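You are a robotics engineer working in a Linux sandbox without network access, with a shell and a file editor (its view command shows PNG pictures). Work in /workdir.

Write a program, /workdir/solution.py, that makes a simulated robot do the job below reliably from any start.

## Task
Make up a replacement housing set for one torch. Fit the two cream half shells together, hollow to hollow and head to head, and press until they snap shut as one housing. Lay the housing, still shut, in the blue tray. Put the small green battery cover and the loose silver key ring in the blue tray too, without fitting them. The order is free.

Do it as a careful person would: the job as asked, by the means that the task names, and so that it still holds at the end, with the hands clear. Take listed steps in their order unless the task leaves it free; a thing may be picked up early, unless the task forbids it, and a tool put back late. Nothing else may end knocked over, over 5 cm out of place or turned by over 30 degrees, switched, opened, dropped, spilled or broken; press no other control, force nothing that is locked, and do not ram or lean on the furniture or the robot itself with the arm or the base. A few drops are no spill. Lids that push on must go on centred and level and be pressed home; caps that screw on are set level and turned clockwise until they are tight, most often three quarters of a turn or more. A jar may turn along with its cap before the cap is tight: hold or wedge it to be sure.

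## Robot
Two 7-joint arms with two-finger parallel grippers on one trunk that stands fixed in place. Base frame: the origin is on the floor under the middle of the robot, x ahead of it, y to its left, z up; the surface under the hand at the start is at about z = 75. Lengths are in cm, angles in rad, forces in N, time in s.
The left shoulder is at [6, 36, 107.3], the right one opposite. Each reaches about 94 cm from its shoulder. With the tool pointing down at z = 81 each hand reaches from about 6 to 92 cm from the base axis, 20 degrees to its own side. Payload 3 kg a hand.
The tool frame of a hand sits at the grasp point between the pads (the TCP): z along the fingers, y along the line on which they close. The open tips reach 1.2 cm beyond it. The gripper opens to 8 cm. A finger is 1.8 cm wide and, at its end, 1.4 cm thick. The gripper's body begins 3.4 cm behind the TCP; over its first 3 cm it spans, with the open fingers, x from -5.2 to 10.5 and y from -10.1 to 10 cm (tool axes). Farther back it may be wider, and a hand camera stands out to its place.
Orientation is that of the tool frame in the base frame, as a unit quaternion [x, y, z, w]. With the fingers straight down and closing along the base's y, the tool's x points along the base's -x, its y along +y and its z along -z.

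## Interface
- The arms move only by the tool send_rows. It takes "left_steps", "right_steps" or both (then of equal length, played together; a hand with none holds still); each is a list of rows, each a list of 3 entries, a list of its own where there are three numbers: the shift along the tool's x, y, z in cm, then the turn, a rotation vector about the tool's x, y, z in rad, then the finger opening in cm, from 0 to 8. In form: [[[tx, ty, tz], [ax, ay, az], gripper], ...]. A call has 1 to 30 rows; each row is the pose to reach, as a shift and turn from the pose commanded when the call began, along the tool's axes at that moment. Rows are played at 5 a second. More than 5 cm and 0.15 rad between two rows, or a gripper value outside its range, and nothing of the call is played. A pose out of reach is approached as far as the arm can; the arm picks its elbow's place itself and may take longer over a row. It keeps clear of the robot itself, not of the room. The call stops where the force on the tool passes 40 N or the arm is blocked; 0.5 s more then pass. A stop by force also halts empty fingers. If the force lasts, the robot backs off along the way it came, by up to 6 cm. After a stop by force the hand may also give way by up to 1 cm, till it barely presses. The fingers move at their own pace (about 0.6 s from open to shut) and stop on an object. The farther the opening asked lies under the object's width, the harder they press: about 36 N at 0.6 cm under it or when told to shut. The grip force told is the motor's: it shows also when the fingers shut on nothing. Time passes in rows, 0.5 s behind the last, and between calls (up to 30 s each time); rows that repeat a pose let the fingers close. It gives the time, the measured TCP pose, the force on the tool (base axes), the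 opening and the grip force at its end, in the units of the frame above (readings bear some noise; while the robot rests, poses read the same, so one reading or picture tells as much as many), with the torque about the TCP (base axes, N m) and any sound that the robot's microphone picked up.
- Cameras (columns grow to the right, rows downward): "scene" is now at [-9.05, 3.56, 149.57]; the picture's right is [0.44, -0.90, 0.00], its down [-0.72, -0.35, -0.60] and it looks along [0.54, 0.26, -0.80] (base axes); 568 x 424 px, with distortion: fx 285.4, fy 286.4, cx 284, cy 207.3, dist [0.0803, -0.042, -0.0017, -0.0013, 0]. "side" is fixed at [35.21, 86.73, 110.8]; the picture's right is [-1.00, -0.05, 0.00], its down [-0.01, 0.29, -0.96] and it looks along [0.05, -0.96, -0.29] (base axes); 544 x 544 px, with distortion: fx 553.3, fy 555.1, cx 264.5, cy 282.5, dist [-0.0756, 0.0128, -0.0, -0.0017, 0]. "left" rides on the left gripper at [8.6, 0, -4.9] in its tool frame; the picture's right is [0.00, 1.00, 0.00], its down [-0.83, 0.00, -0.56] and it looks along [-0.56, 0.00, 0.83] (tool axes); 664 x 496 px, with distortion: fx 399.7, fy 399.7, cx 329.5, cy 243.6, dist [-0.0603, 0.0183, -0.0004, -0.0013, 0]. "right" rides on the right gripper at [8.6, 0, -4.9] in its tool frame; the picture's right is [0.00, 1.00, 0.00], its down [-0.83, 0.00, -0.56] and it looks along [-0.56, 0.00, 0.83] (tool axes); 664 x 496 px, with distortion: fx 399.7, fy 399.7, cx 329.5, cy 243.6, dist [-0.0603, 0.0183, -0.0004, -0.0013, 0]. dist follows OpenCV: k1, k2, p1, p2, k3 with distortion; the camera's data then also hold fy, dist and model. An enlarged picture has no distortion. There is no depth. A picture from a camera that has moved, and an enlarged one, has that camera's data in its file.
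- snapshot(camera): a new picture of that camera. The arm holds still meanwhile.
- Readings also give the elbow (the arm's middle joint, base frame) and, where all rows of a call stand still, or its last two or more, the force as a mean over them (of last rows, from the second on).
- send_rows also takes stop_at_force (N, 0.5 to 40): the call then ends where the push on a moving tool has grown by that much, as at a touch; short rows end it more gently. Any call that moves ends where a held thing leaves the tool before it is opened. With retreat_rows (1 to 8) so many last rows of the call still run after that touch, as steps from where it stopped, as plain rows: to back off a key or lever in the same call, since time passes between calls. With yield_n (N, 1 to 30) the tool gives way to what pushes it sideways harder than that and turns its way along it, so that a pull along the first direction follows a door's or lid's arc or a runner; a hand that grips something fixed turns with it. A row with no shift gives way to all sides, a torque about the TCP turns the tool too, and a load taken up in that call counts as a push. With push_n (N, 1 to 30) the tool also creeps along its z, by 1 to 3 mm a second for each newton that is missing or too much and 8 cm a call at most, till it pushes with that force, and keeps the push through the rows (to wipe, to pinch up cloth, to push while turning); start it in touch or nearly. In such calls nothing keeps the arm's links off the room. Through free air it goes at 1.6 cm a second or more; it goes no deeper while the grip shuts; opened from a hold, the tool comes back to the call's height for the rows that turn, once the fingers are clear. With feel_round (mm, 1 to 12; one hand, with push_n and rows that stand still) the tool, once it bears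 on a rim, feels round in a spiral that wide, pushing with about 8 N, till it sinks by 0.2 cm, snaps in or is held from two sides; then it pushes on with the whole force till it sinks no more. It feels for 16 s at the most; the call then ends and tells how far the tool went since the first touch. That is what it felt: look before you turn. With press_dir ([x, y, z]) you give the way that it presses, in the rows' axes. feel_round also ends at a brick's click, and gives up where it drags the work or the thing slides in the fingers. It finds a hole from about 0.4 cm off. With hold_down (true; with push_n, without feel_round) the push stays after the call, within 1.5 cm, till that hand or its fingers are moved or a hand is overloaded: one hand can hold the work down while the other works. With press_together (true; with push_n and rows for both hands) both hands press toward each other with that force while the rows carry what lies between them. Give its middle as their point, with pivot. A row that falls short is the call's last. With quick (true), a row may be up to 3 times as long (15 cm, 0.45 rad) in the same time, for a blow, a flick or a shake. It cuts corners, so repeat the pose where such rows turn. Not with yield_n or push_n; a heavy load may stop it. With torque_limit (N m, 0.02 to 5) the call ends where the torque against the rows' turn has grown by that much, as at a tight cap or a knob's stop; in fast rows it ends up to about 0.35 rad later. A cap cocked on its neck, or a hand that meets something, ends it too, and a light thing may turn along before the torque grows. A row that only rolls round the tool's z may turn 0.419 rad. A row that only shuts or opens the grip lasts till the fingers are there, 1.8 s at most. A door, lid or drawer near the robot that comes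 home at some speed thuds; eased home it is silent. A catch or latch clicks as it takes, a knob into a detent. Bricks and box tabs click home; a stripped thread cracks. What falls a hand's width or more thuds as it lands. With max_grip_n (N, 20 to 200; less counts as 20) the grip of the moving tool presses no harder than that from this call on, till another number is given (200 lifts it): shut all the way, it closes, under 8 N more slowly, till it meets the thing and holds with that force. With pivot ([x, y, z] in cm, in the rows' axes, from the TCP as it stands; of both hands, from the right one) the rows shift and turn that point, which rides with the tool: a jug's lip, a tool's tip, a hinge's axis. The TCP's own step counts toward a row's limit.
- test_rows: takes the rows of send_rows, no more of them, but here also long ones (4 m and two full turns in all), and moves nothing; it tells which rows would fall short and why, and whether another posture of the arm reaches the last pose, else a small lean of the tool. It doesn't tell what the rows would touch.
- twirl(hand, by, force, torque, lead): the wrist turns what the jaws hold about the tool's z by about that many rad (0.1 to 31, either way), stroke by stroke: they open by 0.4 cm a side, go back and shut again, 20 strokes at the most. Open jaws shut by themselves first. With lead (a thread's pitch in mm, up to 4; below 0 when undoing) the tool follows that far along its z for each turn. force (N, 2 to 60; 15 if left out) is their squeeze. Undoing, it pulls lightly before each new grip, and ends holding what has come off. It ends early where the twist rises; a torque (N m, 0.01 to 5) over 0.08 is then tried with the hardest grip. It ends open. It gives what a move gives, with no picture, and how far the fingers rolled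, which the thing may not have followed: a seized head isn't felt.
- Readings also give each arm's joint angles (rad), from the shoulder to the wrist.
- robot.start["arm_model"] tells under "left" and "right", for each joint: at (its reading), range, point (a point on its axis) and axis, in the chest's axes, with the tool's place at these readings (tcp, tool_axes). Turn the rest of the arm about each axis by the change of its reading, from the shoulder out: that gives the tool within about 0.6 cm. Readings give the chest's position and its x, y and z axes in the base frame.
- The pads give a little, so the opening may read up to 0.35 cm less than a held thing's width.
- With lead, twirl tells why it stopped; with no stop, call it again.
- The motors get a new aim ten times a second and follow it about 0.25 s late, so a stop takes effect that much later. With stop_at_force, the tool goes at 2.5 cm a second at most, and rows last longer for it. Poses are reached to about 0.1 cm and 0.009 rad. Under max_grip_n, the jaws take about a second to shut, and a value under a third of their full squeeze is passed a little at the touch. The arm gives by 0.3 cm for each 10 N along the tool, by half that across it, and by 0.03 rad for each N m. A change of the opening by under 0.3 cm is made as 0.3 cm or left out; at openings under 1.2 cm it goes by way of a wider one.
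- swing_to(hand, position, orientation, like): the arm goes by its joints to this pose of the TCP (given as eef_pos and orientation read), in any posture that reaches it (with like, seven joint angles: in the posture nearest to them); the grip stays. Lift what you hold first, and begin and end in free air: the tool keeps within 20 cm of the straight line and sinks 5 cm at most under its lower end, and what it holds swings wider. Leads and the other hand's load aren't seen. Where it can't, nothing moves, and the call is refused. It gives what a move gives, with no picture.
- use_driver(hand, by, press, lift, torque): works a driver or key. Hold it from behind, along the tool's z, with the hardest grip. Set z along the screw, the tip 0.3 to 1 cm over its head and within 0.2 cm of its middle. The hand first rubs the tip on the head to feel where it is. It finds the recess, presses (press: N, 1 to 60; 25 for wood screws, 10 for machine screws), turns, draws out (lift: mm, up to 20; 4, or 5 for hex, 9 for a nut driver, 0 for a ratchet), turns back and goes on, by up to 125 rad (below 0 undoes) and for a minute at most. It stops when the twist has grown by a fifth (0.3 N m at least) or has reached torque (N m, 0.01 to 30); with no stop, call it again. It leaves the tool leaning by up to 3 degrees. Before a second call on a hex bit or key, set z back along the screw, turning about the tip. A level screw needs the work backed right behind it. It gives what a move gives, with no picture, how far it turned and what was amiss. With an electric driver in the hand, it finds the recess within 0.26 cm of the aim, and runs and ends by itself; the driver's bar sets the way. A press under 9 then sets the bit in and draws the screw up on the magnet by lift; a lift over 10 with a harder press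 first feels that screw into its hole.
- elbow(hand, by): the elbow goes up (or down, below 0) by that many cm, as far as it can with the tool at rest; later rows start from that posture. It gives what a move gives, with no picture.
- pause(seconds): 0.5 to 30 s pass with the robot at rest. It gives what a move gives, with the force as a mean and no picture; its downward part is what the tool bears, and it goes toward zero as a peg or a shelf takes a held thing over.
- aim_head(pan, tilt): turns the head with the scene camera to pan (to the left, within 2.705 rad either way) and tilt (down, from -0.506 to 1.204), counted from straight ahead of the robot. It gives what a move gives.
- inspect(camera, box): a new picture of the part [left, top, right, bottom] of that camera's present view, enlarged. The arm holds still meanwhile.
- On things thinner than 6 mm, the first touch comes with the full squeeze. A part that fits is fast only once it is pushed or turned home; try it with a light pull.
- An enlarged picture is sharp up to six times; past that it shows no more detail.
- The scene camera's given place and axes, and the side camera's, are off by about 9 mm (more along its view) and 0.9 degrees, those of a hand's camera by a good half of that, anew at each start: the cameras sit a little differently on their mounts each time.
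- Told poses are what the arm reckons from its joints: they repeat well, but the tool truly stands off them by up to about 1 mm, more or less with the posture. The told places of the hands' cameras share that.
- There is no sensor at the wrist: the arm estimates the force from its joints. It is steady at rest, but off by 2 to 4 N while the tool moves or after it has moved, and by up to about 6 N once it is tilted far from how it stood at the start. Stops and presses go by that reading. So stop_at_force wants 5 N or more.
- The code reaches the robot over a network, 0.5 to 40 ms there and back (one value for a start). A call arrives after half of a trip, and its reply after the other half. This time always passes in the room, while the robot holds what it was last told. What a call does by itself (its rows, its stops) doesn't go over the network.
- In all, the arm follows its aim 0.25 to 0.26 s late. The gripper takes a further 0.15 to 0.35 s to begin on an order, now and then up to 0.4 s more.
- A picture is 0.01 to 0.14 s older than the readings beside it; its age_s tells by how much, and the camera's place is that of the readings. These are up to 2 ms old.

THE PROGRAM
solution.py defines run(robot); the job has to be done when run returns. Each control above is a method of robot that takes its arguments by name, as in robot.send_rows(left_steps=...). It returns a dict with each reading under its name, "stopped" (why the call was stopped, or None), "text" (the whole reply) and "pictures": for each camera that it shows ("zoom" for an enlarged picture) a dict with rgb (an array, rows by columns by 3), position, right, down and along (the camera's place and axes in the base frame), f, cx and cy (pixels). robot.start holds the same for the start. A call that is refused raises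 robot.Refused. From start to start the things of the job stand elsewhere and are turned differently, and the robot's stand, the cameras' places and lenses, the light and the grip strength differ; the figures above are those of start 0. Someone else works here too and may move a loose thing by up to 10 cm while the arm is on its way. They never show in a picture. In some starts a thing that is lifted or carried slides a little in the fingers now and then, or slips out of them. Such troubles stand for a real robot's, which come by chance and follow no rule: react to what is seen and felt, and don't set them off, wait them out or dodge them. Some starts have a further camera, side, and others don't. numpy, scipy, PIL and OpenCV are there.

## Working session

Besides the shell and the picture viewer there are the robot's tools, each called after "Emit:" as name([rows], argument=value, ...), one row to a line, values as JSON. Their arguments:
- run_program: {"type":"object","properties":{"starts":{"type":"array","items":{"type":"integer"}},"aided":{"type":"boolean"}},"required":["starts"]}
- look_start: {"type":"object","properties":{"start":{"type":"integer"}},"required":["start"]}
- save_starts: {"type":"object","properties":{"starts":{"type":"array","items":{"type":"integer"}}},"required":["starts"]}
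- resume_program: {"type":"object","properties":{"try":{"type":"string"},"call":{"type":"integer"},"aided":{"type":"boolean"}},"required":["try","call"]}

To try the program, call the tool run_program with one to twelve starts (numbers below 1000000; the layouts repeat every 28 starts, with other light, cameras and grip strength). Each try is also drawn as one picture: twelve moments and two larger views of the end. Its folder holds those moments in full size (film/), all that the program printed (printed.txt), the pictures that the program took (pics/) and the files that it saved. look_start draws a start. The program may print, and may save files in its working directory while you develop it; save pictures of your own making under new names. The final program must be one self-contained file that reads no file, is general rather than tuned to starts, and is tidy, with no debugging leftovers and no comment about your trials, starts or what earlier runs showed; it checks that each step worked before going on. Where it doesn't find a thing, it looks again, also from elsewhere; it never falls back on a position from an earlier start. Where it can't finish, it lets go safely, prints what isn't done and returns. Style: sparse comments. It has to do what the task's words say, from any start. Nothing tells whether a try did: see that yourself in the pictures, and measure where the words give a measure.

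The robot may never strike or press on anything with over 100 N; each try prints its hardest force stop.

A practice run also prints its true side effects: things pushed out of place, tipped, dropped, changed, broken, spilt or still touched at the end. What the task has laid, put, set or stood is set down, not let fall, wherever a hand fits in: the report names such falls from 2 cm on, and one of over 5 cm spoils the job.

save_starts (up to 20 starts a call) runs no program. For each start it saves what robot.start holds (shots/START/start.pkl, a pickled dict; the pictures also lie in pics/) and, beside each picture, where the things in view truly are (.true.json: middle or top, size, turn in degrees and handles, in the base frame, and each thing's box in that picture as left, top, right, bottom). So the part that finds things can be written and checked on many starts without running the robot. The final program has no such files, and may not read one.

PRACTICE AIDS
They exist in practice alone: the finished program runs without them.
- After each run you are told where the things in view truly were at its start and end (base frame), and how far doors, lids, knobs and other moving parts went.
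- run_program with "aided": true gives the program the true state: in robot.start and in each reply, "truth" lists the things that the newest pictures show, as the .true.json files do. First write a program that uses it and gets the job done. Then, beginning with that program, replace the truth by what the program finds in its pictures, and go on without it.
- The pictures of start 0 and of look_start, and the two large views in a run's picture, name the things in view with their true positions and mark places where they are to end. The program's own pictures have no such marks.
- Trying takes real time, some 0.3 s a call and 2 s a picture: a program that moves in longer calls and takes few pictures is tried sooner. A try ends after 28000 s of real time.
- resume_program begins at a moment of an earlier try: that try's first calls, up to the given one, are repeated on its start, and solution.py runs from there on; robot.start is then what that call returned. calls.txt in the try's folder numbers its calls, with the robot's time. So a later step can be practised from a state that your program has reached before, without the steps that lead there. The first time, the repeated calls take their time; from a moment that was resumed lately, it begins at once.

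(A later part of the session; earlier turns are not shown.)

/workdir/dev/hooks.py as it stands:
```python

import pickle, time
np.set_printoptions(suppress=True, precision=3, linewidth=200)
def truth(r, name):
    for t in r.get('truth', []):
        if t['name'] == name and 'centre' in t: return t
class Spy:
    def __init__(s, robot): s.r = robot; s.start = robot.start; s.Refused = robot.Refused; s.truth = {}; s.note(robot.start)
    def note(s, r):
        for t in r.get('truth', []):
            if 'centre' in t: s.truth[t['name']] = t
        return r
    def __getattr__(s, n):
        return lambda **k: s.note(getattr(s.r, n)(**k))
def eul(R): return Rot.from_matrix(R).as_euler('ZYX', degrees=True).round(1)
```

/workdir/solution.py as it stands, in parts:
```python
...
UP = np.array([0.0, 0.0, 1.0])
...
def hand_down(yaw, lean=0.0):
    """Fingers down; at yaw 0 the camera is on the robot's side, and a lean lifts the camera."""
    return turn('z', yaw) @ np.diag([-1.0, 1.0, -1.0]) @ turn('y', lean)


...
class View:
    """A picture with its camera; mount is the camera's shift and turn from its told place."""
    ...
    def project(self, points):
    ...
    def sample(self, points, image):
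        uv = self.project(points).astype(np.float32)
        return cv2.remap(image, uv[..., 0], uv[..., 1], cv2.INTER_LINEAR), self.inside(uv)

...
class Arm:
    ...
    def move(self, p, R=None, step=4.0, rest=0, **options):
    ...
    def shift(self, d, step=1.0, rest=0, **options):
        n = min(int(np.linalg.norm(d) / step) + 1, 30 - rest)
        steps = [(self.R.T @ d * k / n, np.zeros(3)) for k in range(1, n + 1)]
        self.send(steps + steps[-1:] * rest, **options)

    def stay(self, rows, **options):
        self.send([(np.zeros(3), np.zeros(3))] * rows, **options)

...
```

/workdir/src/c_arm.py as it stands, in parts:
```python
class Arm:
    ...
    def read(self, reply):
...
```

```bash
cd /workdir; cat > dev/sheet.py <<'E'
import sys,glob,cv2,numpy as np
# usage: sheet.py out cols width files...
out,cols,w=sys.argv[1],int(sys.argv[2]),int(sys.argv[3])
fs=sys.argv[4:]
ims=[]
for f in fs:
    im=cv2.imread(f); h=int(w*0.75)
    s=min(w/im.shape[1],h/im.shape[0]); im=cv2.resize(im,None,fx=s,fy=s,interpolation=cv2.INTER_AREA)
    c=np.zeros((h,w,3),np.uint8); c[:im.shape[0],:im.shape[1]]=im[:h,:w]
    cv2.putText(c,'/'.join(f.split('/')[1::2])[-26:-4],(3,12),0,.4,(0,255,255),1); ims.append(c)
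while len(ims)%cols: ims.append(ims[0]*0)
cv2.imwrite(out,np.vstack([np.hstack(ims[i:i+cols]) for i in range(0,len(ims),cols)]))
E
python3 dev/sheet.py dev/m.png 3 480 runs/013_start4/pics/0{23,35,38,39,47,49,51,58,61}_zoom.png
```

```text
(no output)
```

View /workdir/dev/m.png

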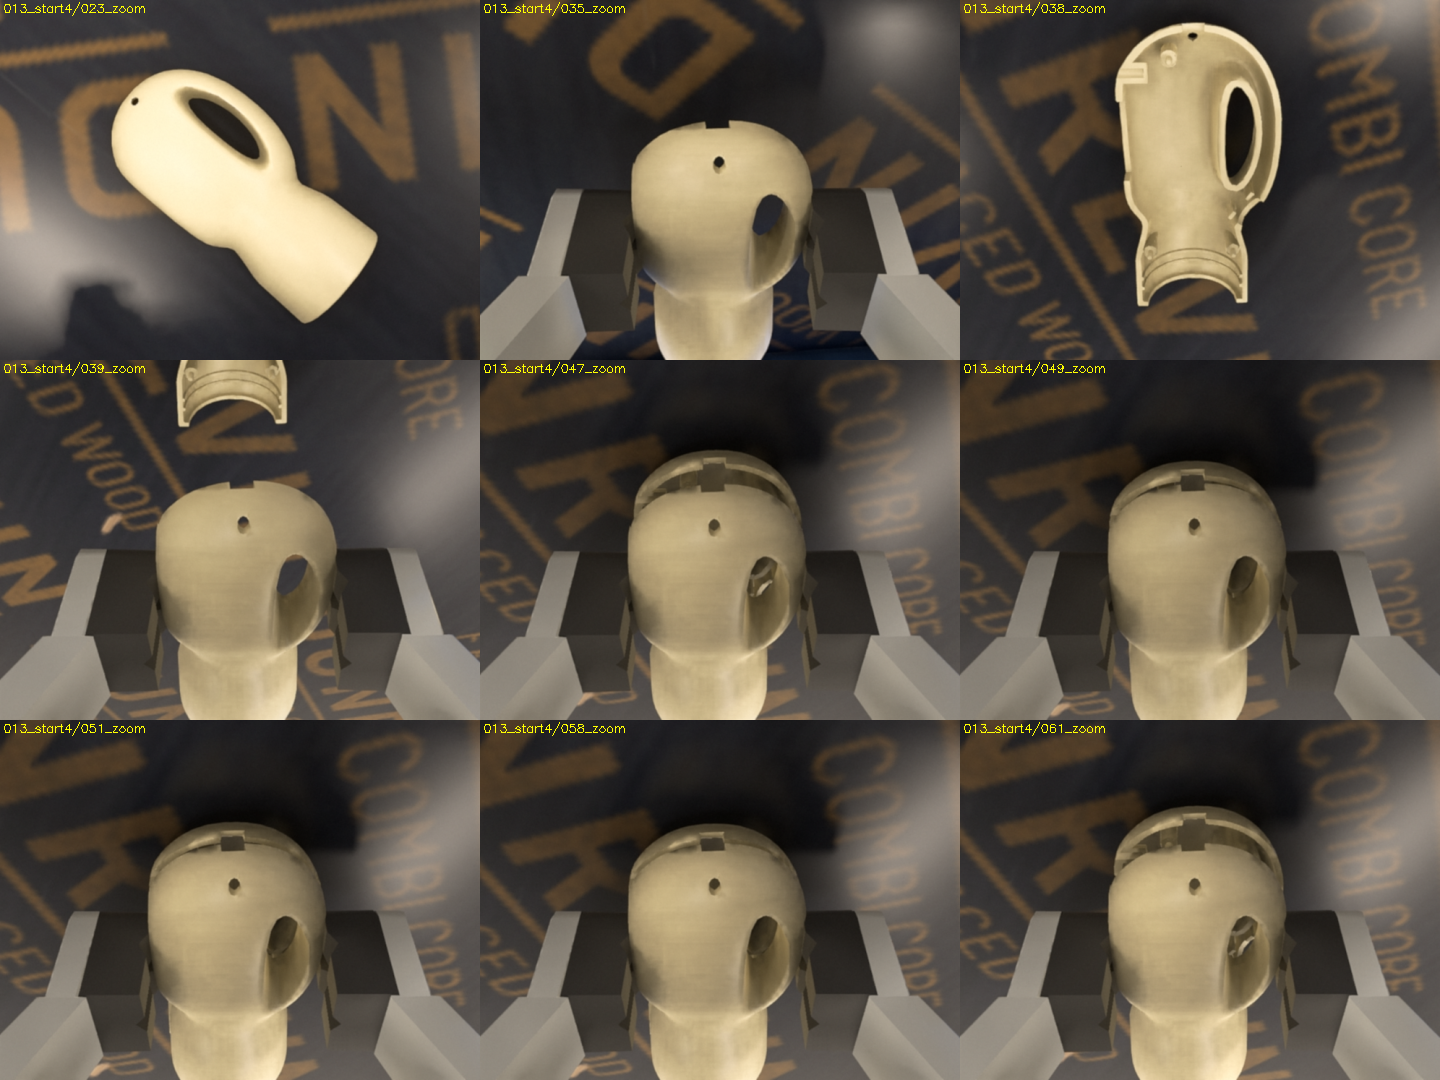

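```bash
cd /workdir; cat > dev/e7.py <<'E'
def run(robot):
    robot = Spy(robot)
    a = Arm(robot, 'right'); a.opening = 0
    p0 = a.p.copy()
    def say(tag):
        robot.snapshot(camera='right')
        L, U = robot.truth['lower shell'], robot.truth['mating upper half']
        print(' ', tag, a.p - p0, a.force, a.gap, (np.array(U['centre']) - L['centre']).round(2), U['yaw'] - L['yaw'], U['tilt'], L['tilt'], a.heard, (a.stopped or ''))
    a.stay(3); say('stay')
    a.stay(6, push_n=30); say('30')
    for k in range(6):
        a.shift(-.15 * UP, step=.04, rest=2); say(f'down{k}')
        if 'snap' in a.heard: break
    a.shift(2 * UP, step=.3); say('lift')
E
cat src/[abc]_*.py dev/hooks.py dev/e7.py > solution.py
```

```text
(no output)
```

Emit:
resume_program(try="013_start4", call=47, aided=true)

```text
start 4: the program ran to its end; ended at 86 s after 18 calls; force stops 1, the hardest at 41 N; side effects: lower shell is still touched; upper shell is still touched; picture: runs/014_start4/film.png
truly, at the start (base frame, cm): lower shell middle [32.5, -0.9, 75.7], turned -61.0 degrees; blue parts tray top [43.8, 13.5, 75.3], turned 98.0 degrees; battery cover middle [55.6, -13.2, 75.2], turned -49.0 degrees; blue parts tray middle [43.8, 13.5, 77.0], turned 98.0 degrees; key ring middle [54.3, -26.3, 75.1], turned -47.0 degrees; press lever middle [63.9, 26.2, 100.2], turned to -0.0 degrees (shut 0.0, open 100.0); press ram middle [69.0, 22.0, 91.0], slid to -0.0 (shut 0.0, open 5.2); light module middle [68.1, -26.9, 75.5], turned -96.0 degrees; light module middle [68.4, -21.1, 75.7], turned -131.0 degrees; torch button middle [63.0, 36.3, 76.4], slid to -0.0 (shut 0.0, open 0.1); mating upper half middle [47.8, -3.0, 75.7], turned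 90.0 degrees; torch middle [64.0, 37.0, 76.2], turned 159.0 degrees; screw jar middle [56.0, 41.0, 78.0], turned 90.0 degrees; light module middle [71.6, -22.7, 75.7], turned -106.0 degrees; light module middle [72.3, -25.5, 75.7], turned 59.0 degrees; light module middle [72.0, -30.9, 75.5], turned -80.0 degrees
truly, at the end (base frame, cm): lower shell middle [32.7, -0.8, 77.2], turned -62.0 degrees; blue parts tray top [43.8, 13.5, 75.3], turned 98.0 degrees; battery cover middle [55.6, -13.2, 75.2], turned -49.0 degrees; blue parts tray middle [43.8, 13.5, 77.0], turned 98.0 degrees; key ring middle [54.3, -26.3, 75.1], turned -47.0 degrees; mating upper half middle [32.7, -0.6, 78.6], turned -61.0 degrees; steel parts dish middle [40.0, 47.0, 76.7], turned 90.0 degrees; pliers middle [39.9, 58.8, 75.8], turned -180.0 degrees; light module middle [68.4, -21.1, 75.7], turned -131.0 degrees; press ram middle [69.0, 22.0, 91.0], slid to -0.0 (shut 0.0, open 5.2); light module middle [68.1, -26.9, 75.5], turned -96.0 degrees
truly, parts that move: press lever turns from 0 (shut) to 100 (open) degrees: -0 at the start, -0 to -0 on the way, -0 at the end; press ram slides from 0 (shut) to 52 (open) mm: -0 at the start, -0 to -0 on the way, -0 at the end; torch button slides from 0 (shut) to 1 (open) mm: -0 at the start, -0 to -0 on the way, -0 at the end
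  stay [0.01 0.01 0.  ] [-2.4 -4.  30.7] 2.96 [0.1 0.1 1.3] 1.0 4 3  
  30 [0.02 0.03 0.  ] [-2.2 -3.7 30.3] 2.96 [0.1 0.1 1.3] 1.0 4 3  
  down0 [0.03 0.07 0.  ] [-3.1 -2.7 32.8] 2.96 [0.1 0.1 1.3] 1.0 4 3  
  down1 [0.04 0.08 0.  ] [-3.5 -3.4 35.4] 2.96 [0.1 0.1 1.3] 1.0 4 3  
  down2 [0.05 0.11 0.  ] [1.7 4.  3.7] 2.98 [0.  0.2 1.4] 1.0 9 8  stopped in row 5 (right hand): the force on the tool passed its limit at 41 N (the readings are from after the stop); the commanded pose is now the measured one
  down3 [0.05 0.1  0.  ] [0.8 1.4 8.8] 2.96 [0.  0.2 1.4] 1.0 9 8  
  down4 [0.06 0.12 0.  ] [ 0.4  0.8 11.5] 2.96 [0.  0.2 1.4] 1.0 9 8  
  down5 [0.08 0.15 0.  ] [-0.7 -0.5 16.8] 2.96 [0.  0.1 1.4] 1.0 9 8  
  lift [0.06 0.06 1.49] [-0.3  2.7  1.4] 2.96 [0.  0.2 1.4] 1.0 9 8
```

```bash
cd /workdir; ls runs/014_start4/pics runs/014_start4/film; python3 - <<'E'
import cv2,glob,numpy as np
fs=sorted(glob.glob('runs/014_start4/pics/*_right.png'))
ims=[cv2.resize(cv2.imread(f)[230:470,170:490],(480,360),interpolation=cv2.INTER_CUBIC) for f in fs[-9:]]
cv2.imwrite('dev/m.png',np.vstack([np.hstack(ims[i:i+3]) for i in range(0,9,3)]))
E
```

```text
runs/014_start4/film:
00_0s.png
01_6s.png
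02_19s.png
03_27s.png
04_33s.png
05_39s.png
06_54s.png
07_60s.png
08_66s.png
09_72s.png
10_82s.png
11_86s.png

runs/014_start4/pics:
061_right.json
061_right.png
063_right.json
063_right.png
065_right.json
065_right.png
068_right.json
068_right.png
070_right.json
070_right.png
072_right.json
072_right.png
075_right.json
075_right.png
077_right.json
077_right.png
079_right.json
079_right.png
```

View /workdir/dev/m.png

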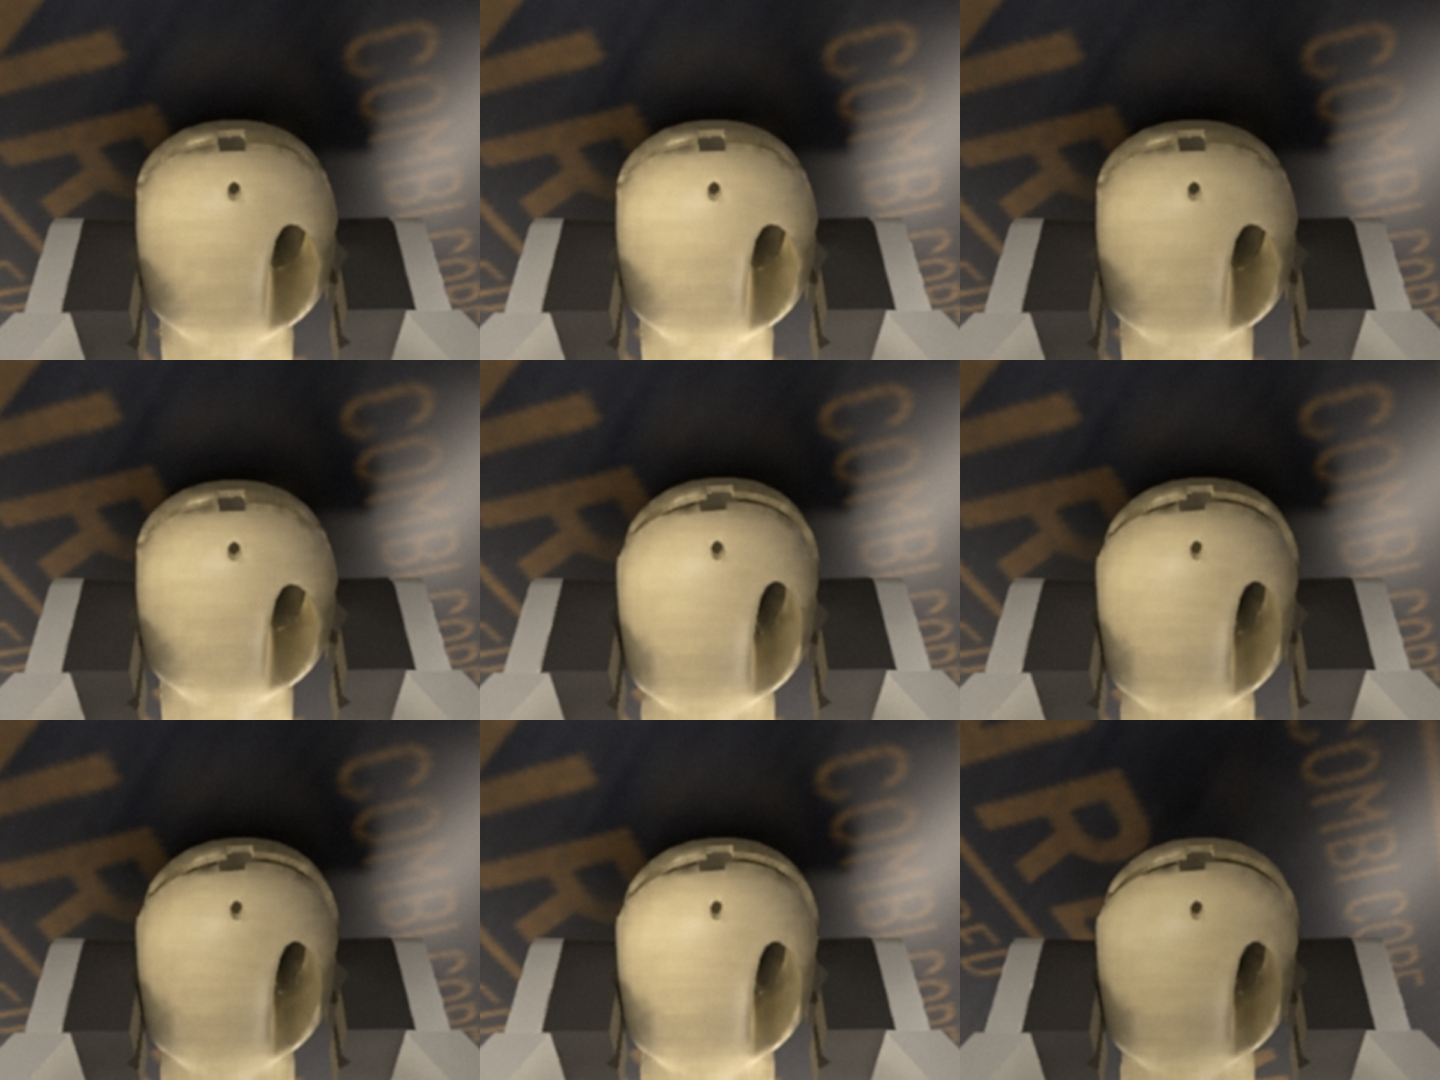

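```bash
cd /workdir; python3 - <<'E'
import json,glob,numpy as np
np.set_printoptions(suppress=True,precision=1,linewidth=200)
def load(s):
    d={}
    for f in glob.glob(f'shots/{s}/pics/*.true.json'):
        j=json.load(open(f)); j=j if isinstance(j,list) else j.get('things',j.get('truth'))
        for t in j:
            if 'centre' in t: d.setdefault(t['name'],t)
    return d
print(sorted(load(0).keys()))
def rect(p,t):
    a=np.radians(t['yaw']); q=(np.array(p[:2])-t['centre'][:2])@np.array([[np.cos(a),-np.sin(a)],[np.sin(a),np.cos(a)]])
    return np.linalg.norm(np.maximum(abs(q)-np.array(t['size'][:2])/2,0))
for s in range(28):
    d=load(s); r=np.array(d['press ram']['centre'][:2]); col=r-[8,0]
    g=lambda n:np.array(d[n]['centre'][:2]) if n in d else np.array([np.nan]*2)
    T=d['blue parts tray']
    print(s,r,'tray',g('blue parts tray')-r,T['yaw'],'low',g('lower shell')-r,'cov',g('battery cover')-r,'ring',g('key ring')-r,'| col',np.array([np.linalg.norm(g(n)-col) for n in('blue parts tray','lower shell','battery cover','key ring')]),'tray',np.array([rect(g(n),T) for n in('mating upper half','lower shell','battery cover','key ring')]))
E
```

```text
['battery cover', 'blue parts tray', 'key ring', 'light module', 'light tester', 'lower shell', 'mating upper half', 'press lever', 'press ram', 'screw jar', 'tester power slider', 'torch', 'torch button']
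0 [69. 27.] tray [-31.2  -8.7] -134.0 low [-26.8 -36.7] cov [ -9.1 -27.7] ring [-13.8 -33.7] | col [24.8 41.2 27.7 34.2] tray [ 9.  16.2 19.6 20.4]
1 [79. 27.] tray [-34.5  -4.7] 171.0 low [-21.7 -48.2] cov [ -6.4 -27.9] ring [-16.1 -24.8] | col [26.9 50.1 27.9 26.1] tray [ nan 33.7 25.5 15.7]
2 [69. 22.] tray [-33.1   4.6] 40.0 low [-34.5 -20.1] cov [ -7.4 -44.3] ring [ -8.4 -50.3] | col [25.5 33.3 44.3 50.3] tray [ nan 12.7 44.7 49.2]
3 [79. 22.] tray [-35.3 -13.2] -159.0 low [-30.2 -46.6] cov [-14.9 -29.2] ring [ -9.8 -30.4] | col [30.3 51.6 30.  30.5] tray [ 6.7 23.5 14.  18.7]
4 [69. 22.] tray [-25.2  -8.5] 98.0 low [-36.5 -22.9] cov [-13.4 -35.2] ring [-14.7 -48.3] | col [19.2 36.6 35.6 48.8] tray [ 9.4  6.4 20.6 33.4]
5 [74. 22.] tray [-24.1  -5.3] 41.0 low [-31.5 -58.4] cov [-13.1 -30.8] ring [ -9.8 -42.2] | col [16.9 63.  31.2 42.2] tray [ 8.  41.8 17.  28.4]
6 [74. 22.] tray [-31.6   6.4] 98.0 low [-32.1 -34.2] cov [ -7.5 -29.4] ring [-12.7 -37.6] | col [24.5 41.8 29.4 37.9] tray [25.  32.6 32.7 38.8]
7 [79. 17.] tray [-32.   -0.9] 135.0 low [-31.1 -28. ] cov [ -9.8 -26.3] ring [-10.9 -39.5] | col [24.  36.3 26.4 39.6] tray [17.2 15.3 26.2 34.8]
8 [74. 17.] tray [-33.5   7.1] 76.0 low [-39.1 -37.2] cov [ -9.1 -27. ] ring [-10.  -40.2] | col [26.5 48.5 27.  40.2] tray [23.1 36.8 29.8 41. ]Traceback (most recent call last):
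  File "<stdin>", line 15, in <module>
KeyError: 'press ram'
```

```bash
cd /workdir; python3 dev/sheet.py dev/m.png 3 600 runs/013_start4/pics/0{05,07,10,12,15,17}_right.png
```

```text
(no output)
```

View /workdir/dev/m.png

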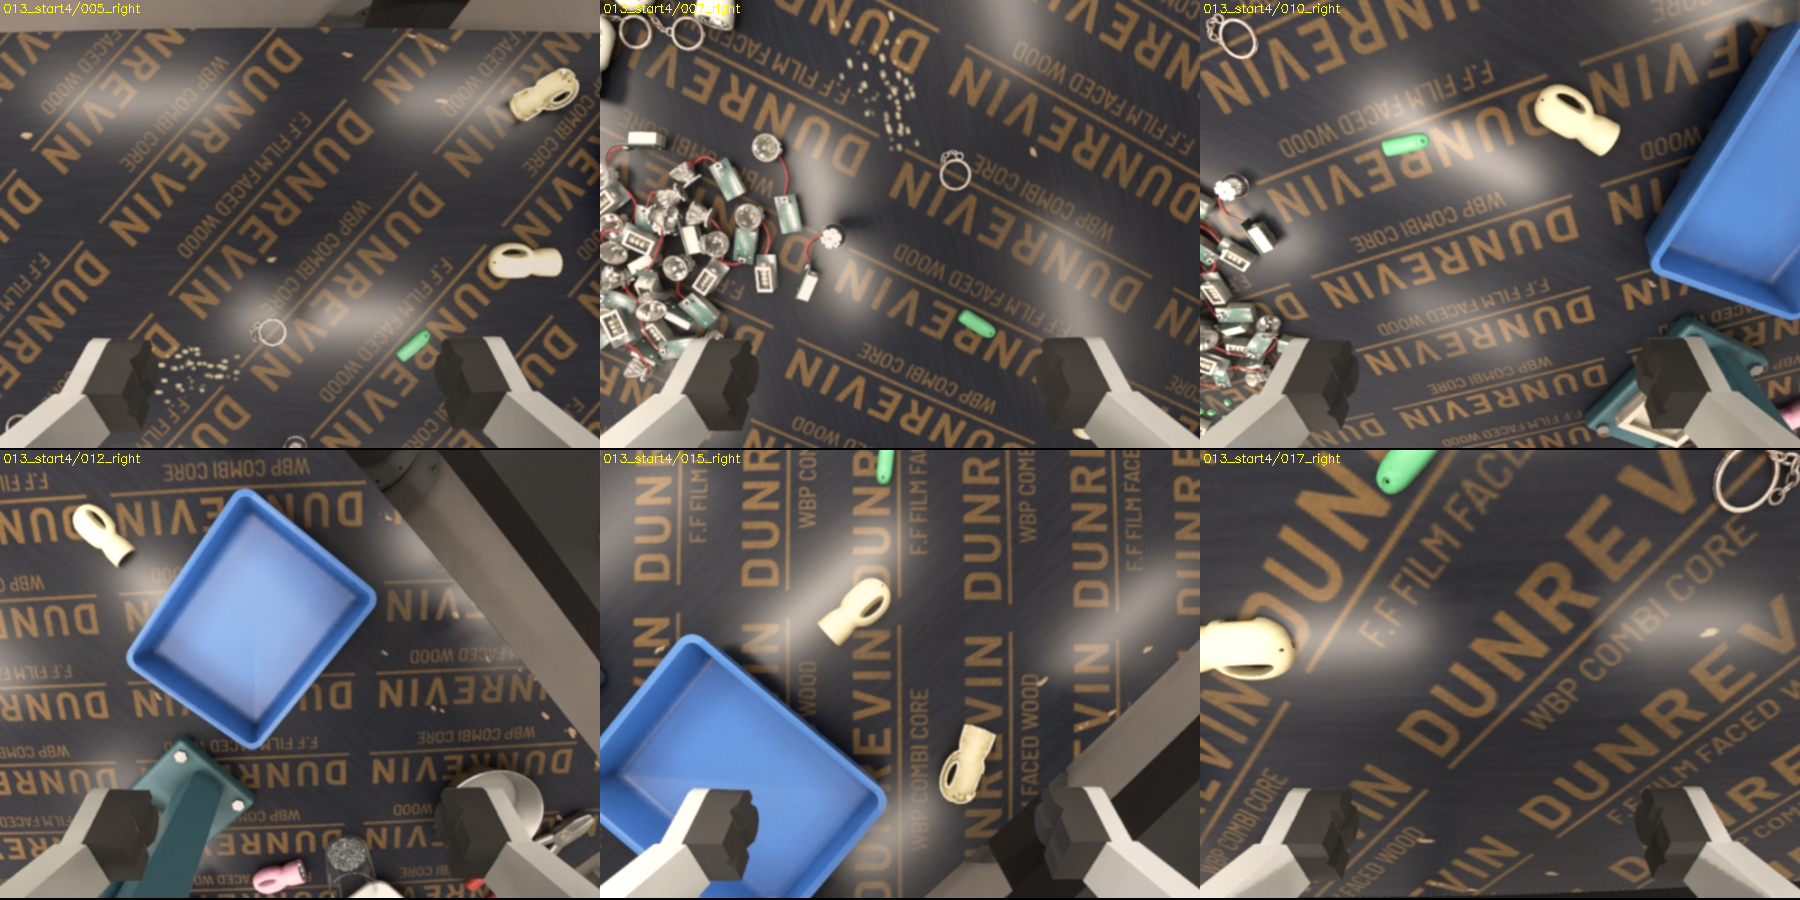

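```bash
cd /workdir; cat > dev/lay.py <<'E'
import json,glob,numpy as np
np.set_printoptions(suppress=True,precision=1,linewidth=200)
def load(s):
    d={}
    for f in glob.glob(f'shots/{s}/pics/*.true.json'):
        j=json.load(open(f)); j=j if isinstance(j,list) else j.get('things',j.get('truth'))
        for t in j:
            if 'centre' in t: d.setdefault(t['name'],t)
    return d
def rect(p,t):
    a=np.radians(t['yaw']); q=(np.array(p[:2])-t['centre'][:2])@np.array([[np.cos(a),-np.sin(a)],[np.sin(a),np.cos(a)]])
    return np.linalg.norm(np.maximum(abs(q)-np.array(t['size'][:2])/2,0))
if __name__=='__main__':
  print(load(0)['blue parts tray'])
  for s in range(9,28):
    d=load(s)
    r=np.array(d['press ram']['centre'][:2]) if 'press ram' in d else np.array(d['press lever']['centre'][:2])+[5.1,-4.2] if 'press lever' in d else np.array(d['mating upper half']['centre'][:2])+[21.2,25]
    col=r-[8,0]
    g=lambda n:np.array(d[n]['centre'][:2]) if n in d else np.array([np.nan]*2)
    T=d['blue parts tray']
    print(s,r,'tray',g('blue parts tray')-r,T['yaw'],'low',g('lower shell')-r,'cov',g('battery cover')-r,'ring',g('key ring')-r,'| col',np.array([np.linalg.norm(g(n)-col) for n in('blue parts tray','lower shell','battery cover','key ring')]),'tray',np.array([rect(p,T) for p in(r-[21.2,25],g('lower shell'),g('battery cover'),g('key ring'))]))
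E
python3 dev/lay.py
```

```text
{'name': 'blue parts tray', 'centre': [37.8, 18.3, 77.0], 'size': [15.0, 19.0, 4.0], 'yaw': -134.0, 'tilt': 0, 'foot_top_z': [75.0, 79.0], 'box': [182, 329, 357, 430]}
9 [74. 22.] tray [-33.5   6.4] -102.0 low [-19.2 -13.4] cov [-14.2 -27. ] ring [ -6.9 -34.3] | col [26.3 17.5 27.7 34.3] tray [22.6 12.4 26.7 36.6]
10 [79. 27.] tray [-24.   -3.5] -119.0 low [-21.3 -54.4] cov [-13.2 -38.5] ring [ -5.6 -38.8] | col [16.4 56.  38.8 38.9] tray [10.5 39.8 24.6 27.8]
11 [79. 17.] tray [-26.4  -3.8] 47.0 low [-21.5 -33.6] cov [-14.2 -23.8] ring [ -7.9 -28.1] | col [18.8 36.2 24.6 28.1] tray [ 9.8 18.1 13.1 20.6]
12 [69. 22.] tray [-24.5  -6.5] 7.0 low [-36.4 -38.1] cov [-13.2 -41.3] ring [-10.1 -54. ] | col [17.7 47.5 41.6 54. ] tray [ 9.3 22.  26.4 39.4]
13 [74. 22.] tray [-31.3   2.8] 88.0 low [-22.8 -40.5] cov [ -5.8 -28.5] ring [-10.4 -26.5] | col [23.5 43.1 28.6 26.6] tray [20.  35.5 28.6 24.4]
14 [74. 27.] tray [-37.1 -11. ] -3.0 low [-39.9 -38.4] cov [-11.1 -24.1] ring [-12.8 -31.8] | col [31.1 49.9 24.3 32.2] tray [ 9.8 18.  19.3 20.5]
15 [69. 22.] tray [-32.3  -4.6] 143.0 low [-39.1 -42.2] cov [ -8.7 -39.3] ring [ -8.7 -43.5] | col [24.7 52.4 39.3 43.5] tray [13.6 26.5 32.5 35.5]
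16 [74. 17.] tray [-24.2  -3.4] 179.0 low [-38.  -24.9] cov [-14.8 -23.3] ring [ -6.8 -34.3] | col [16.6 39.  24.3 34.3] tray [12.  13.6 10.5 23.5]
17 [69. 22.] tray [-25.6  -5. ] 110.0 low [-23.4 -34.7] cov [ -9.9 -44.9] ring [ -8.9 -32.1] | col [18.3 38.  44.9 32.1] tray [12.8 21.2 35.4 23.7]
18 [74. 22.] tray [-34.7   2.8] 109.0 low [-28.6 -20.2] cov [-13.8 -36.1] ring [ -8.8 -49. ] | col [26.8 28.9 36.6 49. ] tray [23.2 16.2 36.1 49.9]
19 [79. 22.] tray [-33.7   3.1] 23.0 low [-36.  -28.3] cov [-15.  -39.7] ring [ -5.9 -37.6] | col [25.9 39.8 40.3 37.7] tray [21.3 19.7 37.2 38.9]
20 [79. 27.] tray [-32.4  -5. ] -131.0 low [-33.3 -34.2] cov [-15.5 -23.3] ring [-16.7 -27.5] | col [24.9 42.5 24.5 28.8] tray [12.1 17.6 15.3 17.1]
21 [74. 17.] tray [-21.4  -8.1] 94.0 low [-28.3 -49.7] cov [-12.7 -26. ] ring [ -9.6 -40.1] | col [15.7 53.7 26.4 40.1] tray [ 9.4 33.5 11.  25.2]
22 [74. 27.] tray [-25.1   1.1] -129.0 low [-33.5 -24. ] cov [-13.  -37.5] ring [-15.6 -49.2] | col [17.1 35.  37.8 49.8] tray [14.3 17.3 28.4 39.1]
23 [69. 22.] tray [-29.   -2.5] -16.0 low [-33.7 -25.7] cov [-16.3 -25.9] ring [-14.7 -49.3] | col [21.1 36.3 27.2 49.8] tray [11.7 14.1 14.6 36.9]
24 [74. 22.] tray [-33.7   6.1] 67.0 low [-31.3 -39.5] cov [ -6.4 -41.3] ring [-12.6 -36.5] | col [26.4 45.9 41.3 36.8] tray [21.5 35.2 42.6 35.4]
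25 [74. 22.] tray [-24.4  -2. ] 44.0 low [-19.9 -34.2] cov [-15.1 -41.5] ring [-15.1 -58.1] | col [16.5 36.2 42.1 58.5] tray [11.1 20.4 28.6 44.8]
26 [74. 22.] tray [-33.3   1.9] -65.0 low [-36.9 -36.8] cov [-12.6 -30. ] ring [-15.3 -43.6] | col [25.4 46.8 30.4 44.2] tray [22.  27.9 30.2 41.3]
27 [74. 27.] tray [-22.3  -1.9] 7.0 low [-39.9 -46.3] cov [-10.  -28.9] ring [-16.1 -55.6] | col [14.4 56.2 29.  56.2] tray [13.6 35.9 18.9 44.6]
```

```bash
cd /workdir; cat > dev/e9.py <<'E'
def run(robot):
    robot = Spy(robot)
    a = Arm(robot, 'right'); l = Arm(robot, 'left')
    l.move(l.p + [-12, 0, 0]); l.move([24, 52, 108])
    out = []
    for yaw, o in ((np.pi / 2, 8), (np.pi / 2, 3), (0, 3)):
        a.opening = o
        a.move([38, 10, 90], hand_down(yaw), rest=4)
        v = View(robot.snapshot(camera='side')['pictures']['side'], np.zeros(6))
        u = v.project(a.p + 8 * UP)
        z = robot.inspect(camera='side', box=[int(u[0] - 110), int(u[1] - 110), int(u[0] + 110), int(u[1] + 110)])['pictures']['zoom']
        v = View(z, np.zeros(6))
        g = np.stack(np.meshgrid(np.arange(-14, 14, .05), [0], np.arange(20, -3, -.05), indexing='ij'), -1)[:, 0].transpose(1, 0, 2) + a.p
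        im = v.sample(g, v.rgb)[0][:, :, ::-1].copy()
        for k in range(-14, 15, 2): cv2.line(im, (280 + 20 * k, 0), (280 + 20 * k, 459), (0, 255, 255) if k else (0, 0, 255), 1)
        for k in range(-2, 20, 2): cv2.line(im, (0, 400 - 20 * k), (559, 400 - 20 * k), (0, 255, 255) if k else (0, 0, 255), 1)
        out.append(cv2.addWeighted(im, .35, v.sample(g, v.rgb)[0][:, :, ::-1], .65, 0))
    cv2.imwrite('hand.png', np.hstack(out))
E
cat src/[abc]_*.py dev/hooks.py dev/e9.py > solution.py
```

```text
(no output)
```

Emit:
run_program(starts=[0], aided=true)

```text
start 0: the program ran to its end; ended at 13 s after 11 calls; force stops 0; side effects: none; picture: runs/015_start0/film.png
truly, at the start (base frame, cm): lower shell middle [42.2, -9.7, 75.7], turned 148.0 degrees; blue parts tray top [37.8, 18.3, 75.3], turned -134.0 degrees; battery cover middle [59.9, -0.7, 75.2], turned -172.0 degrees; blue parts tray middle [37.8, 18.3, 77.0], turned -134.0 degrees; key ring middle [55.2, -6.7, 75.1], turned 157.0 degrees; press lever middle [63.9, 31.2, 100.2], turned to -0.0 degrees (shut 0.0, open 100.0); press ram middle [69.0, 27.0, 91.0], slid to -0.0 (shut 0.0, open 5.2); screw jar middle [56.0, 46.0, 78.0], turned 90.0 degrees; torch button middle [63.0, 41.2, 76.4], slid to -0.0 (shut 0.0, open 0.1); torch middle [64.0, 42.0, 76.2], turned 159.0 degrees; tester power slider middle [80.3, 44.9, 81.7], slid to 0.0 (shut 0.0, open 1.0); light module middle [68.4, -16.1, 75.7], turned -131.0 degrees; light module middle [68.1, -22.0, 75.5], turned -96.0 degrees; light tester middle [86.0, 42.0, 78.1], turned 90.0 degrees; mating upper half middle [47.8, 2.0, 75.7], turned 90.0 degrees; light module middle [71.6, -17.7, 75.7], turned -106.0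 degrees
truly, at the end (base frame, cm): lower shell middle [42.2, -9.7, 75.7], turned 148.0 degrees; blue parts tray top [37.8, 18.3, 75.3], turned -134.0 degrees; battery cover middle [59.9, -0.7, 75.2], turned -172.0 degrees; blue parts tray middle [37.8, 18.3, 77.0], turned -134.0 degrees; key ring middle [55.2, -6.7, 75.1], turned 157.0 degrees; mating upper half middle [47.8, 2.0, 75.7], turned 90.0 degrees; press lever middle [63.9, 31.2, 100.2], turned to -0.0 degrees (shut 0.0, open 100.0); press ram middle [69.0, 27.0, 91.0], slid to -0.0 (shut 0.0, open 5.2); steel parts dish middle [40.0, 52.0, 76.7], turned 90.0 degrees; pliers middle [39.9, 63.8, 75.8], turned 180.0 degrees; screw jar middle [56.0, 46.0, 78.0], turned 90.0 degrees; torch button middle [63.0, 41.2, 76.4], slid to -0.0 (shut 0.0, open 0.1); light module middle [68.4, -16.1, 75.7], turned -131.0 degrees; torch middle [64.0, 42.0, 76.2], turned 159.0 degrees
truly, parts that move: press lever turns from 0 (shut) to 100 (open) degrees: -0 at the start, -0 to -0 on the way, -0 at the end; press ram slides from 0 (shut) to 52 (open) mm: -0 at the start, -0 to -0 on the way, -0 at the end; torch button slides from 0 (shut) to 1 (open) mm: -0 at the start, -0 to -0 on the way, -0 at the end; tester power slider slides from 0 (shut) to 10 (open) mm: 0 at the start, 0 to 0 on the way, 0 at the end
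```

View /workdir/runs/015_start0/hand.png

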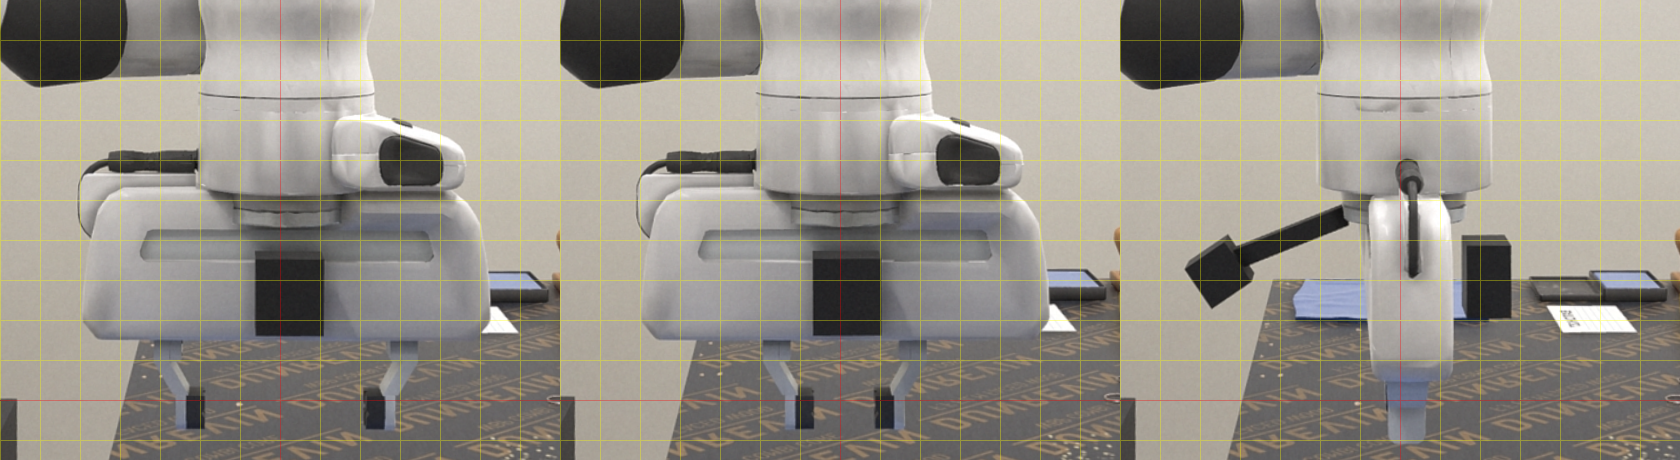

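```bash
cd /workdir; cat > dev/base.py <<'E'
import glob, json, sys, pickle, time
exec(''.join(open(f).read() for f in sorted(glob.glob('/workdir/src/[a-d]_*.py'))))
np.set_printoptions(suppress=True, precision=2, linewidth=200)
def load_pic(f):
    j = json.load(open(f[:-4] + '.json')); j['rgb'] = cv2.imread(f)[:, :, ::-1].copy(); return j
def load_truth(f):
    j = json.load(open(f[:-4] + '.true.json')); j = j if isinstance(j, list) else j.get('things', j.get('truth'))
    return [t for t in j if 'centre' in t]
E
python3 - <<'E'
exec(open('dev/base.py').read())
print(open('runs/013_start4/pics/007_right.json').read()[:600])
import collections
S=collections.defaultdict(list)
for s in range(28):
  for cam in('right','left'):
    f=glob.glob(f'shots/{s}/pics/*_{cam}.png')[0]; p=load_pic(f); rgb=p['rgb']
    for t in load_truth(f):
        b=np.array(t['box']).astype(int); c=rgb[max(b[1],0):b[3],max(b[0],0):b[2]].reshape(-1,3).astype(float)
        if len(c)<30: continue
        n=t['name']
        k={'battery cover':c[:,1]-c[:,0],'blue parts tray':c[:,2]-c[:,0],'lower shell':c[:,1],'mating upper half':c[:,1],'key ring':c[:,1],'light module':c[:,1]-c[:,0]}.get(n)
        if k is None: continue
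        m=np.median(c[k>=np.percentile(k,{'key ring':92,'light module':95}.get(n,75))],0)
        S[n].append(m)
    S['bench'].append(np.median(rgb[50:300].reshape(-1,3),0))
for n,v in S.items():
    v=np.array(v); print(n,len(v),'min',v.min(0),'max',v.max(0),'r/g',np.percentile(v[:,0]/v[:,1],[0,10,50,90,100]),'b/g',np.percentile(v[:,2]/v[:,1],[0,10,50,90,100]))
E
python3 dev/sheet.py dev/m.png 4 450 shots/{1,2,5,9,10,12,16,19,21,23,25,27}/pics/*_right.png
```

```text
{"position": [58.94, -28.4, 104.54], "right": [-0.9633, 0.2687, 0.004], "down": [0.2663, 0.9524, 0.1484], "along": [0.0361, 0.1439, -0.9889], "f": 399.7, "cx": 329.5, "cy": 243.6, "fy": 399.7, "dist": [-0.0603, 0.0183, -0.0004, -0.0013, 0], "model": "radial", "age_s": 0.03}Traceback (most recent call last):
  File "<stdin>", line 9, in <module>
KeyError: 'box'
```

View /workdir/dev/m.png

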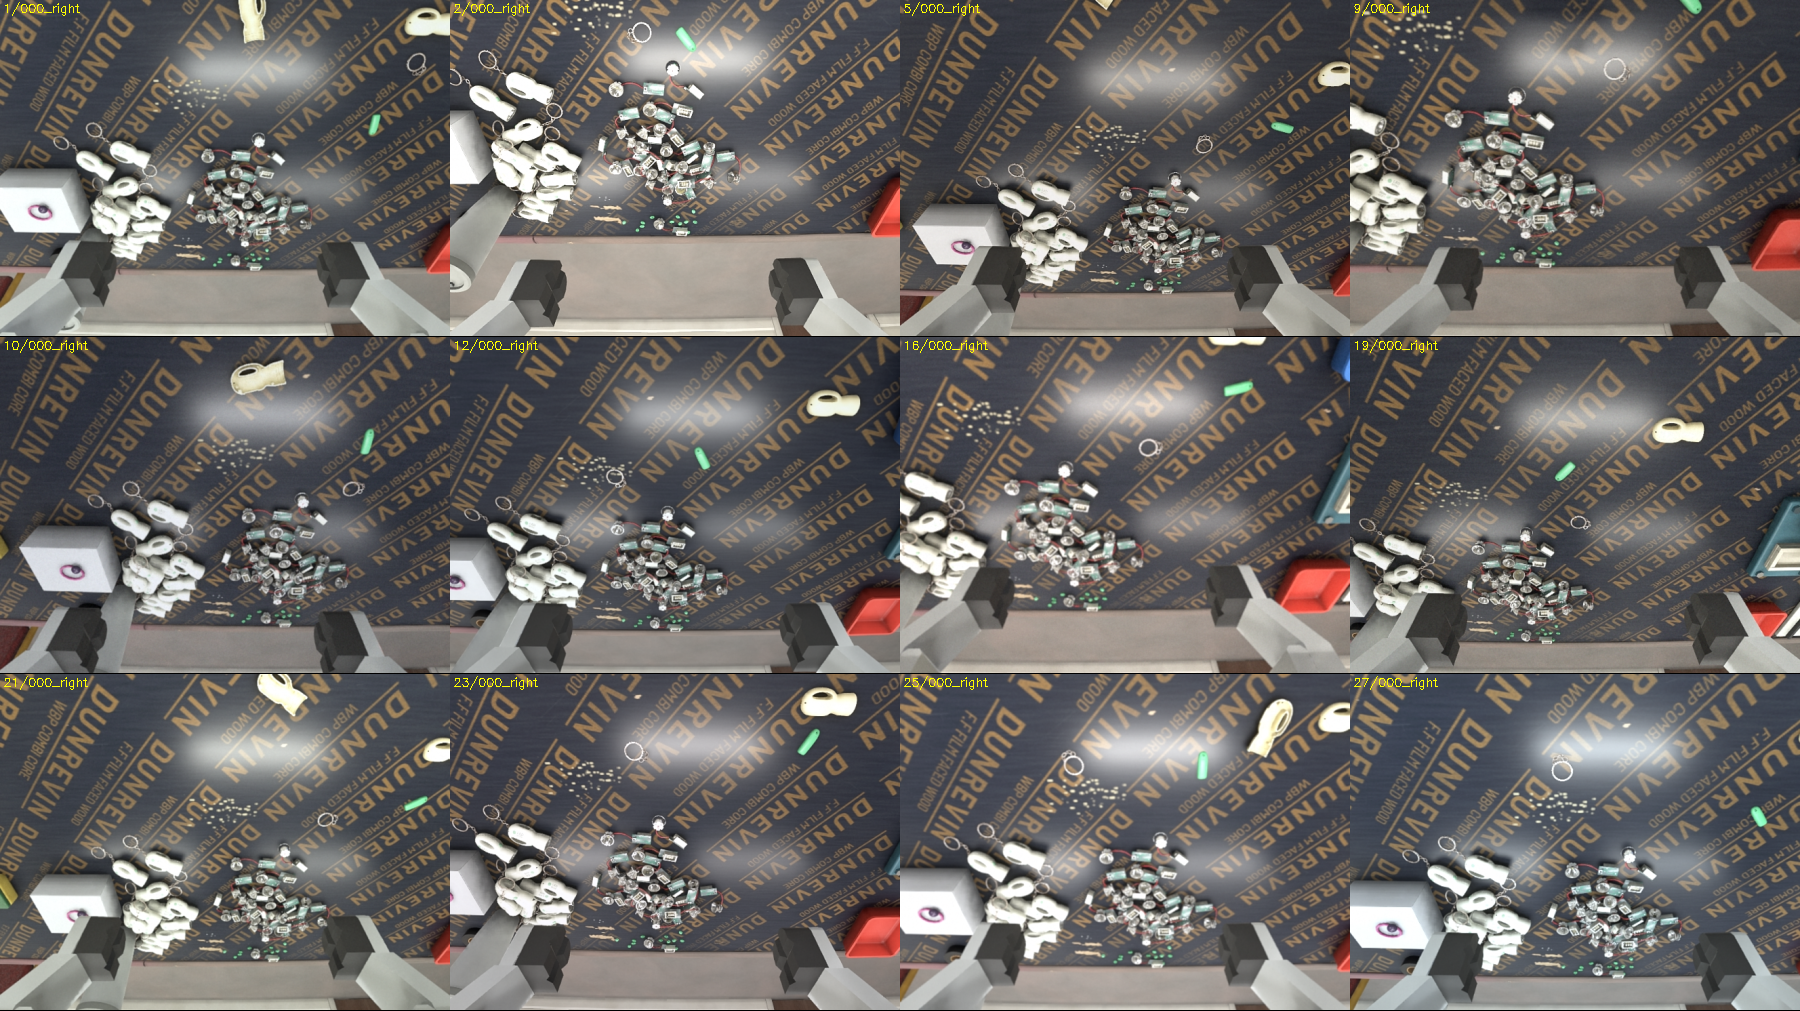

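```bash
cd /workdir; python3 - <<'E'
exec(open('dev/base.py').read())
import collections
S=collections.defaultdict(list)
for s in range(28):
  for cam in('right','left'):
    f=glob.glob(f'shots/{s}/pics/*_{cam}.png')[0]; p=load_pic(f); rgb=p['rgb']
    T=load_truth(f)
    for t in T:
        if 'box' not in t: continue
        b=np.array(t['box']).astype(int); c=rgb[max(b[1],0):b[3],max(b[0],0):b[2]].reshape(-1,3).astype(float)
        if len(c)<30: continue
        n=t['name']
        k={'battery cover':c[:,1]-c[:,0],'blue parts tray':c[:,2]-c[:,0],'lower shell':c[:,1],'mating upper half':c[:,1],'key ring':c[:,1],'light module':c[:,1]-c[:,0]}.get(n)
        if k is None: continue
        m=np.median(c[k>=np.percentile(k,{'key ring':92,'light module':95}.get(n,75))],0)
        S[n].append(m)
    S['bench'].append(np.median(rgb[50:300].reshape(-1,3),0))
    if cam=='right':
        v=View(p,np.zeros(6)); up=[t for t in T if t['name']=='light module']
        f_=rgb.reshape(-1,3).astype(float); uv=np.mgrid[:496,:664][::-1].reshape(2,-1).T
        m=(uv[:,0]<230)&(uv[:,0]>120)&(uv[:,1]<330)&(f_[:,1]>170); 
        if m.sum()>200: S['torch'].append(np.median(f_[m],0))
for n,v in S.items():
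    v=np.array(v); print(n,len(v),'min',v.min(0),'max',v.max(0),'r/g',np.percentile(v[:,0]/v[:,1],[0,10,50,90,100]),'b/g',np.percentile(v[:,2]/v[:,1],[0,10,50,90,100]))
E
```

```text
battery cover 46 min [58. 78. 83.] max [165. 254. 200.] r/g [0.55 0.58 0.61 0.65 0.92] b/g [0.71 0.72 0.76 0.79 1.09]
key ring 36 min [133.  119.5 106.5] max [255. 255. 255.] r/g [0.96 1.   1.03 1.05 1.11] b/g [0.89 0.96 0.98 1.   1.01]
light module 177 min [40.  48.  53.5] max [255. 255. 251.] r/g [0.55 0.77 0.84 0.97 1.01] b/g [0.88 0.92 0.95 1.1  1.23]
mating upper half 39 min [37. 39. 45.] max [255. 255. 255.] r/g [0.95 0.98 1.   1.   1.02] b/g [0.88 0.94 0.97 1.   1.16]
bench 56 min [63. 68. 67.] max [110. 104.  95.] r/g [0.9  0.93 1.01 1.07 1.11] b/g [0.91 0.92 0.97 1.01 1.04]
torch 27 min [187. 177. 161.] max [254. 255. 254.] r/g [0.98 0.98 1.01 1.05 1.13] b/g [0.85 0.92 0.96 1.   1.02]
blue parts tray 31 min [26. 44. 58.] max [122. 180. 255.] r/g [0.5  0.6  0.69 0.73 0.94] b/g [1.18 1.44 1.5  1.62 1.82]
lower shell 15 min [173. 164. 150.] max [255. 255. 246.] r/g [0.99 1.   1.01 1.05 1.06] b/g [0.78 0.84 0.88 0.96 0.96]
```

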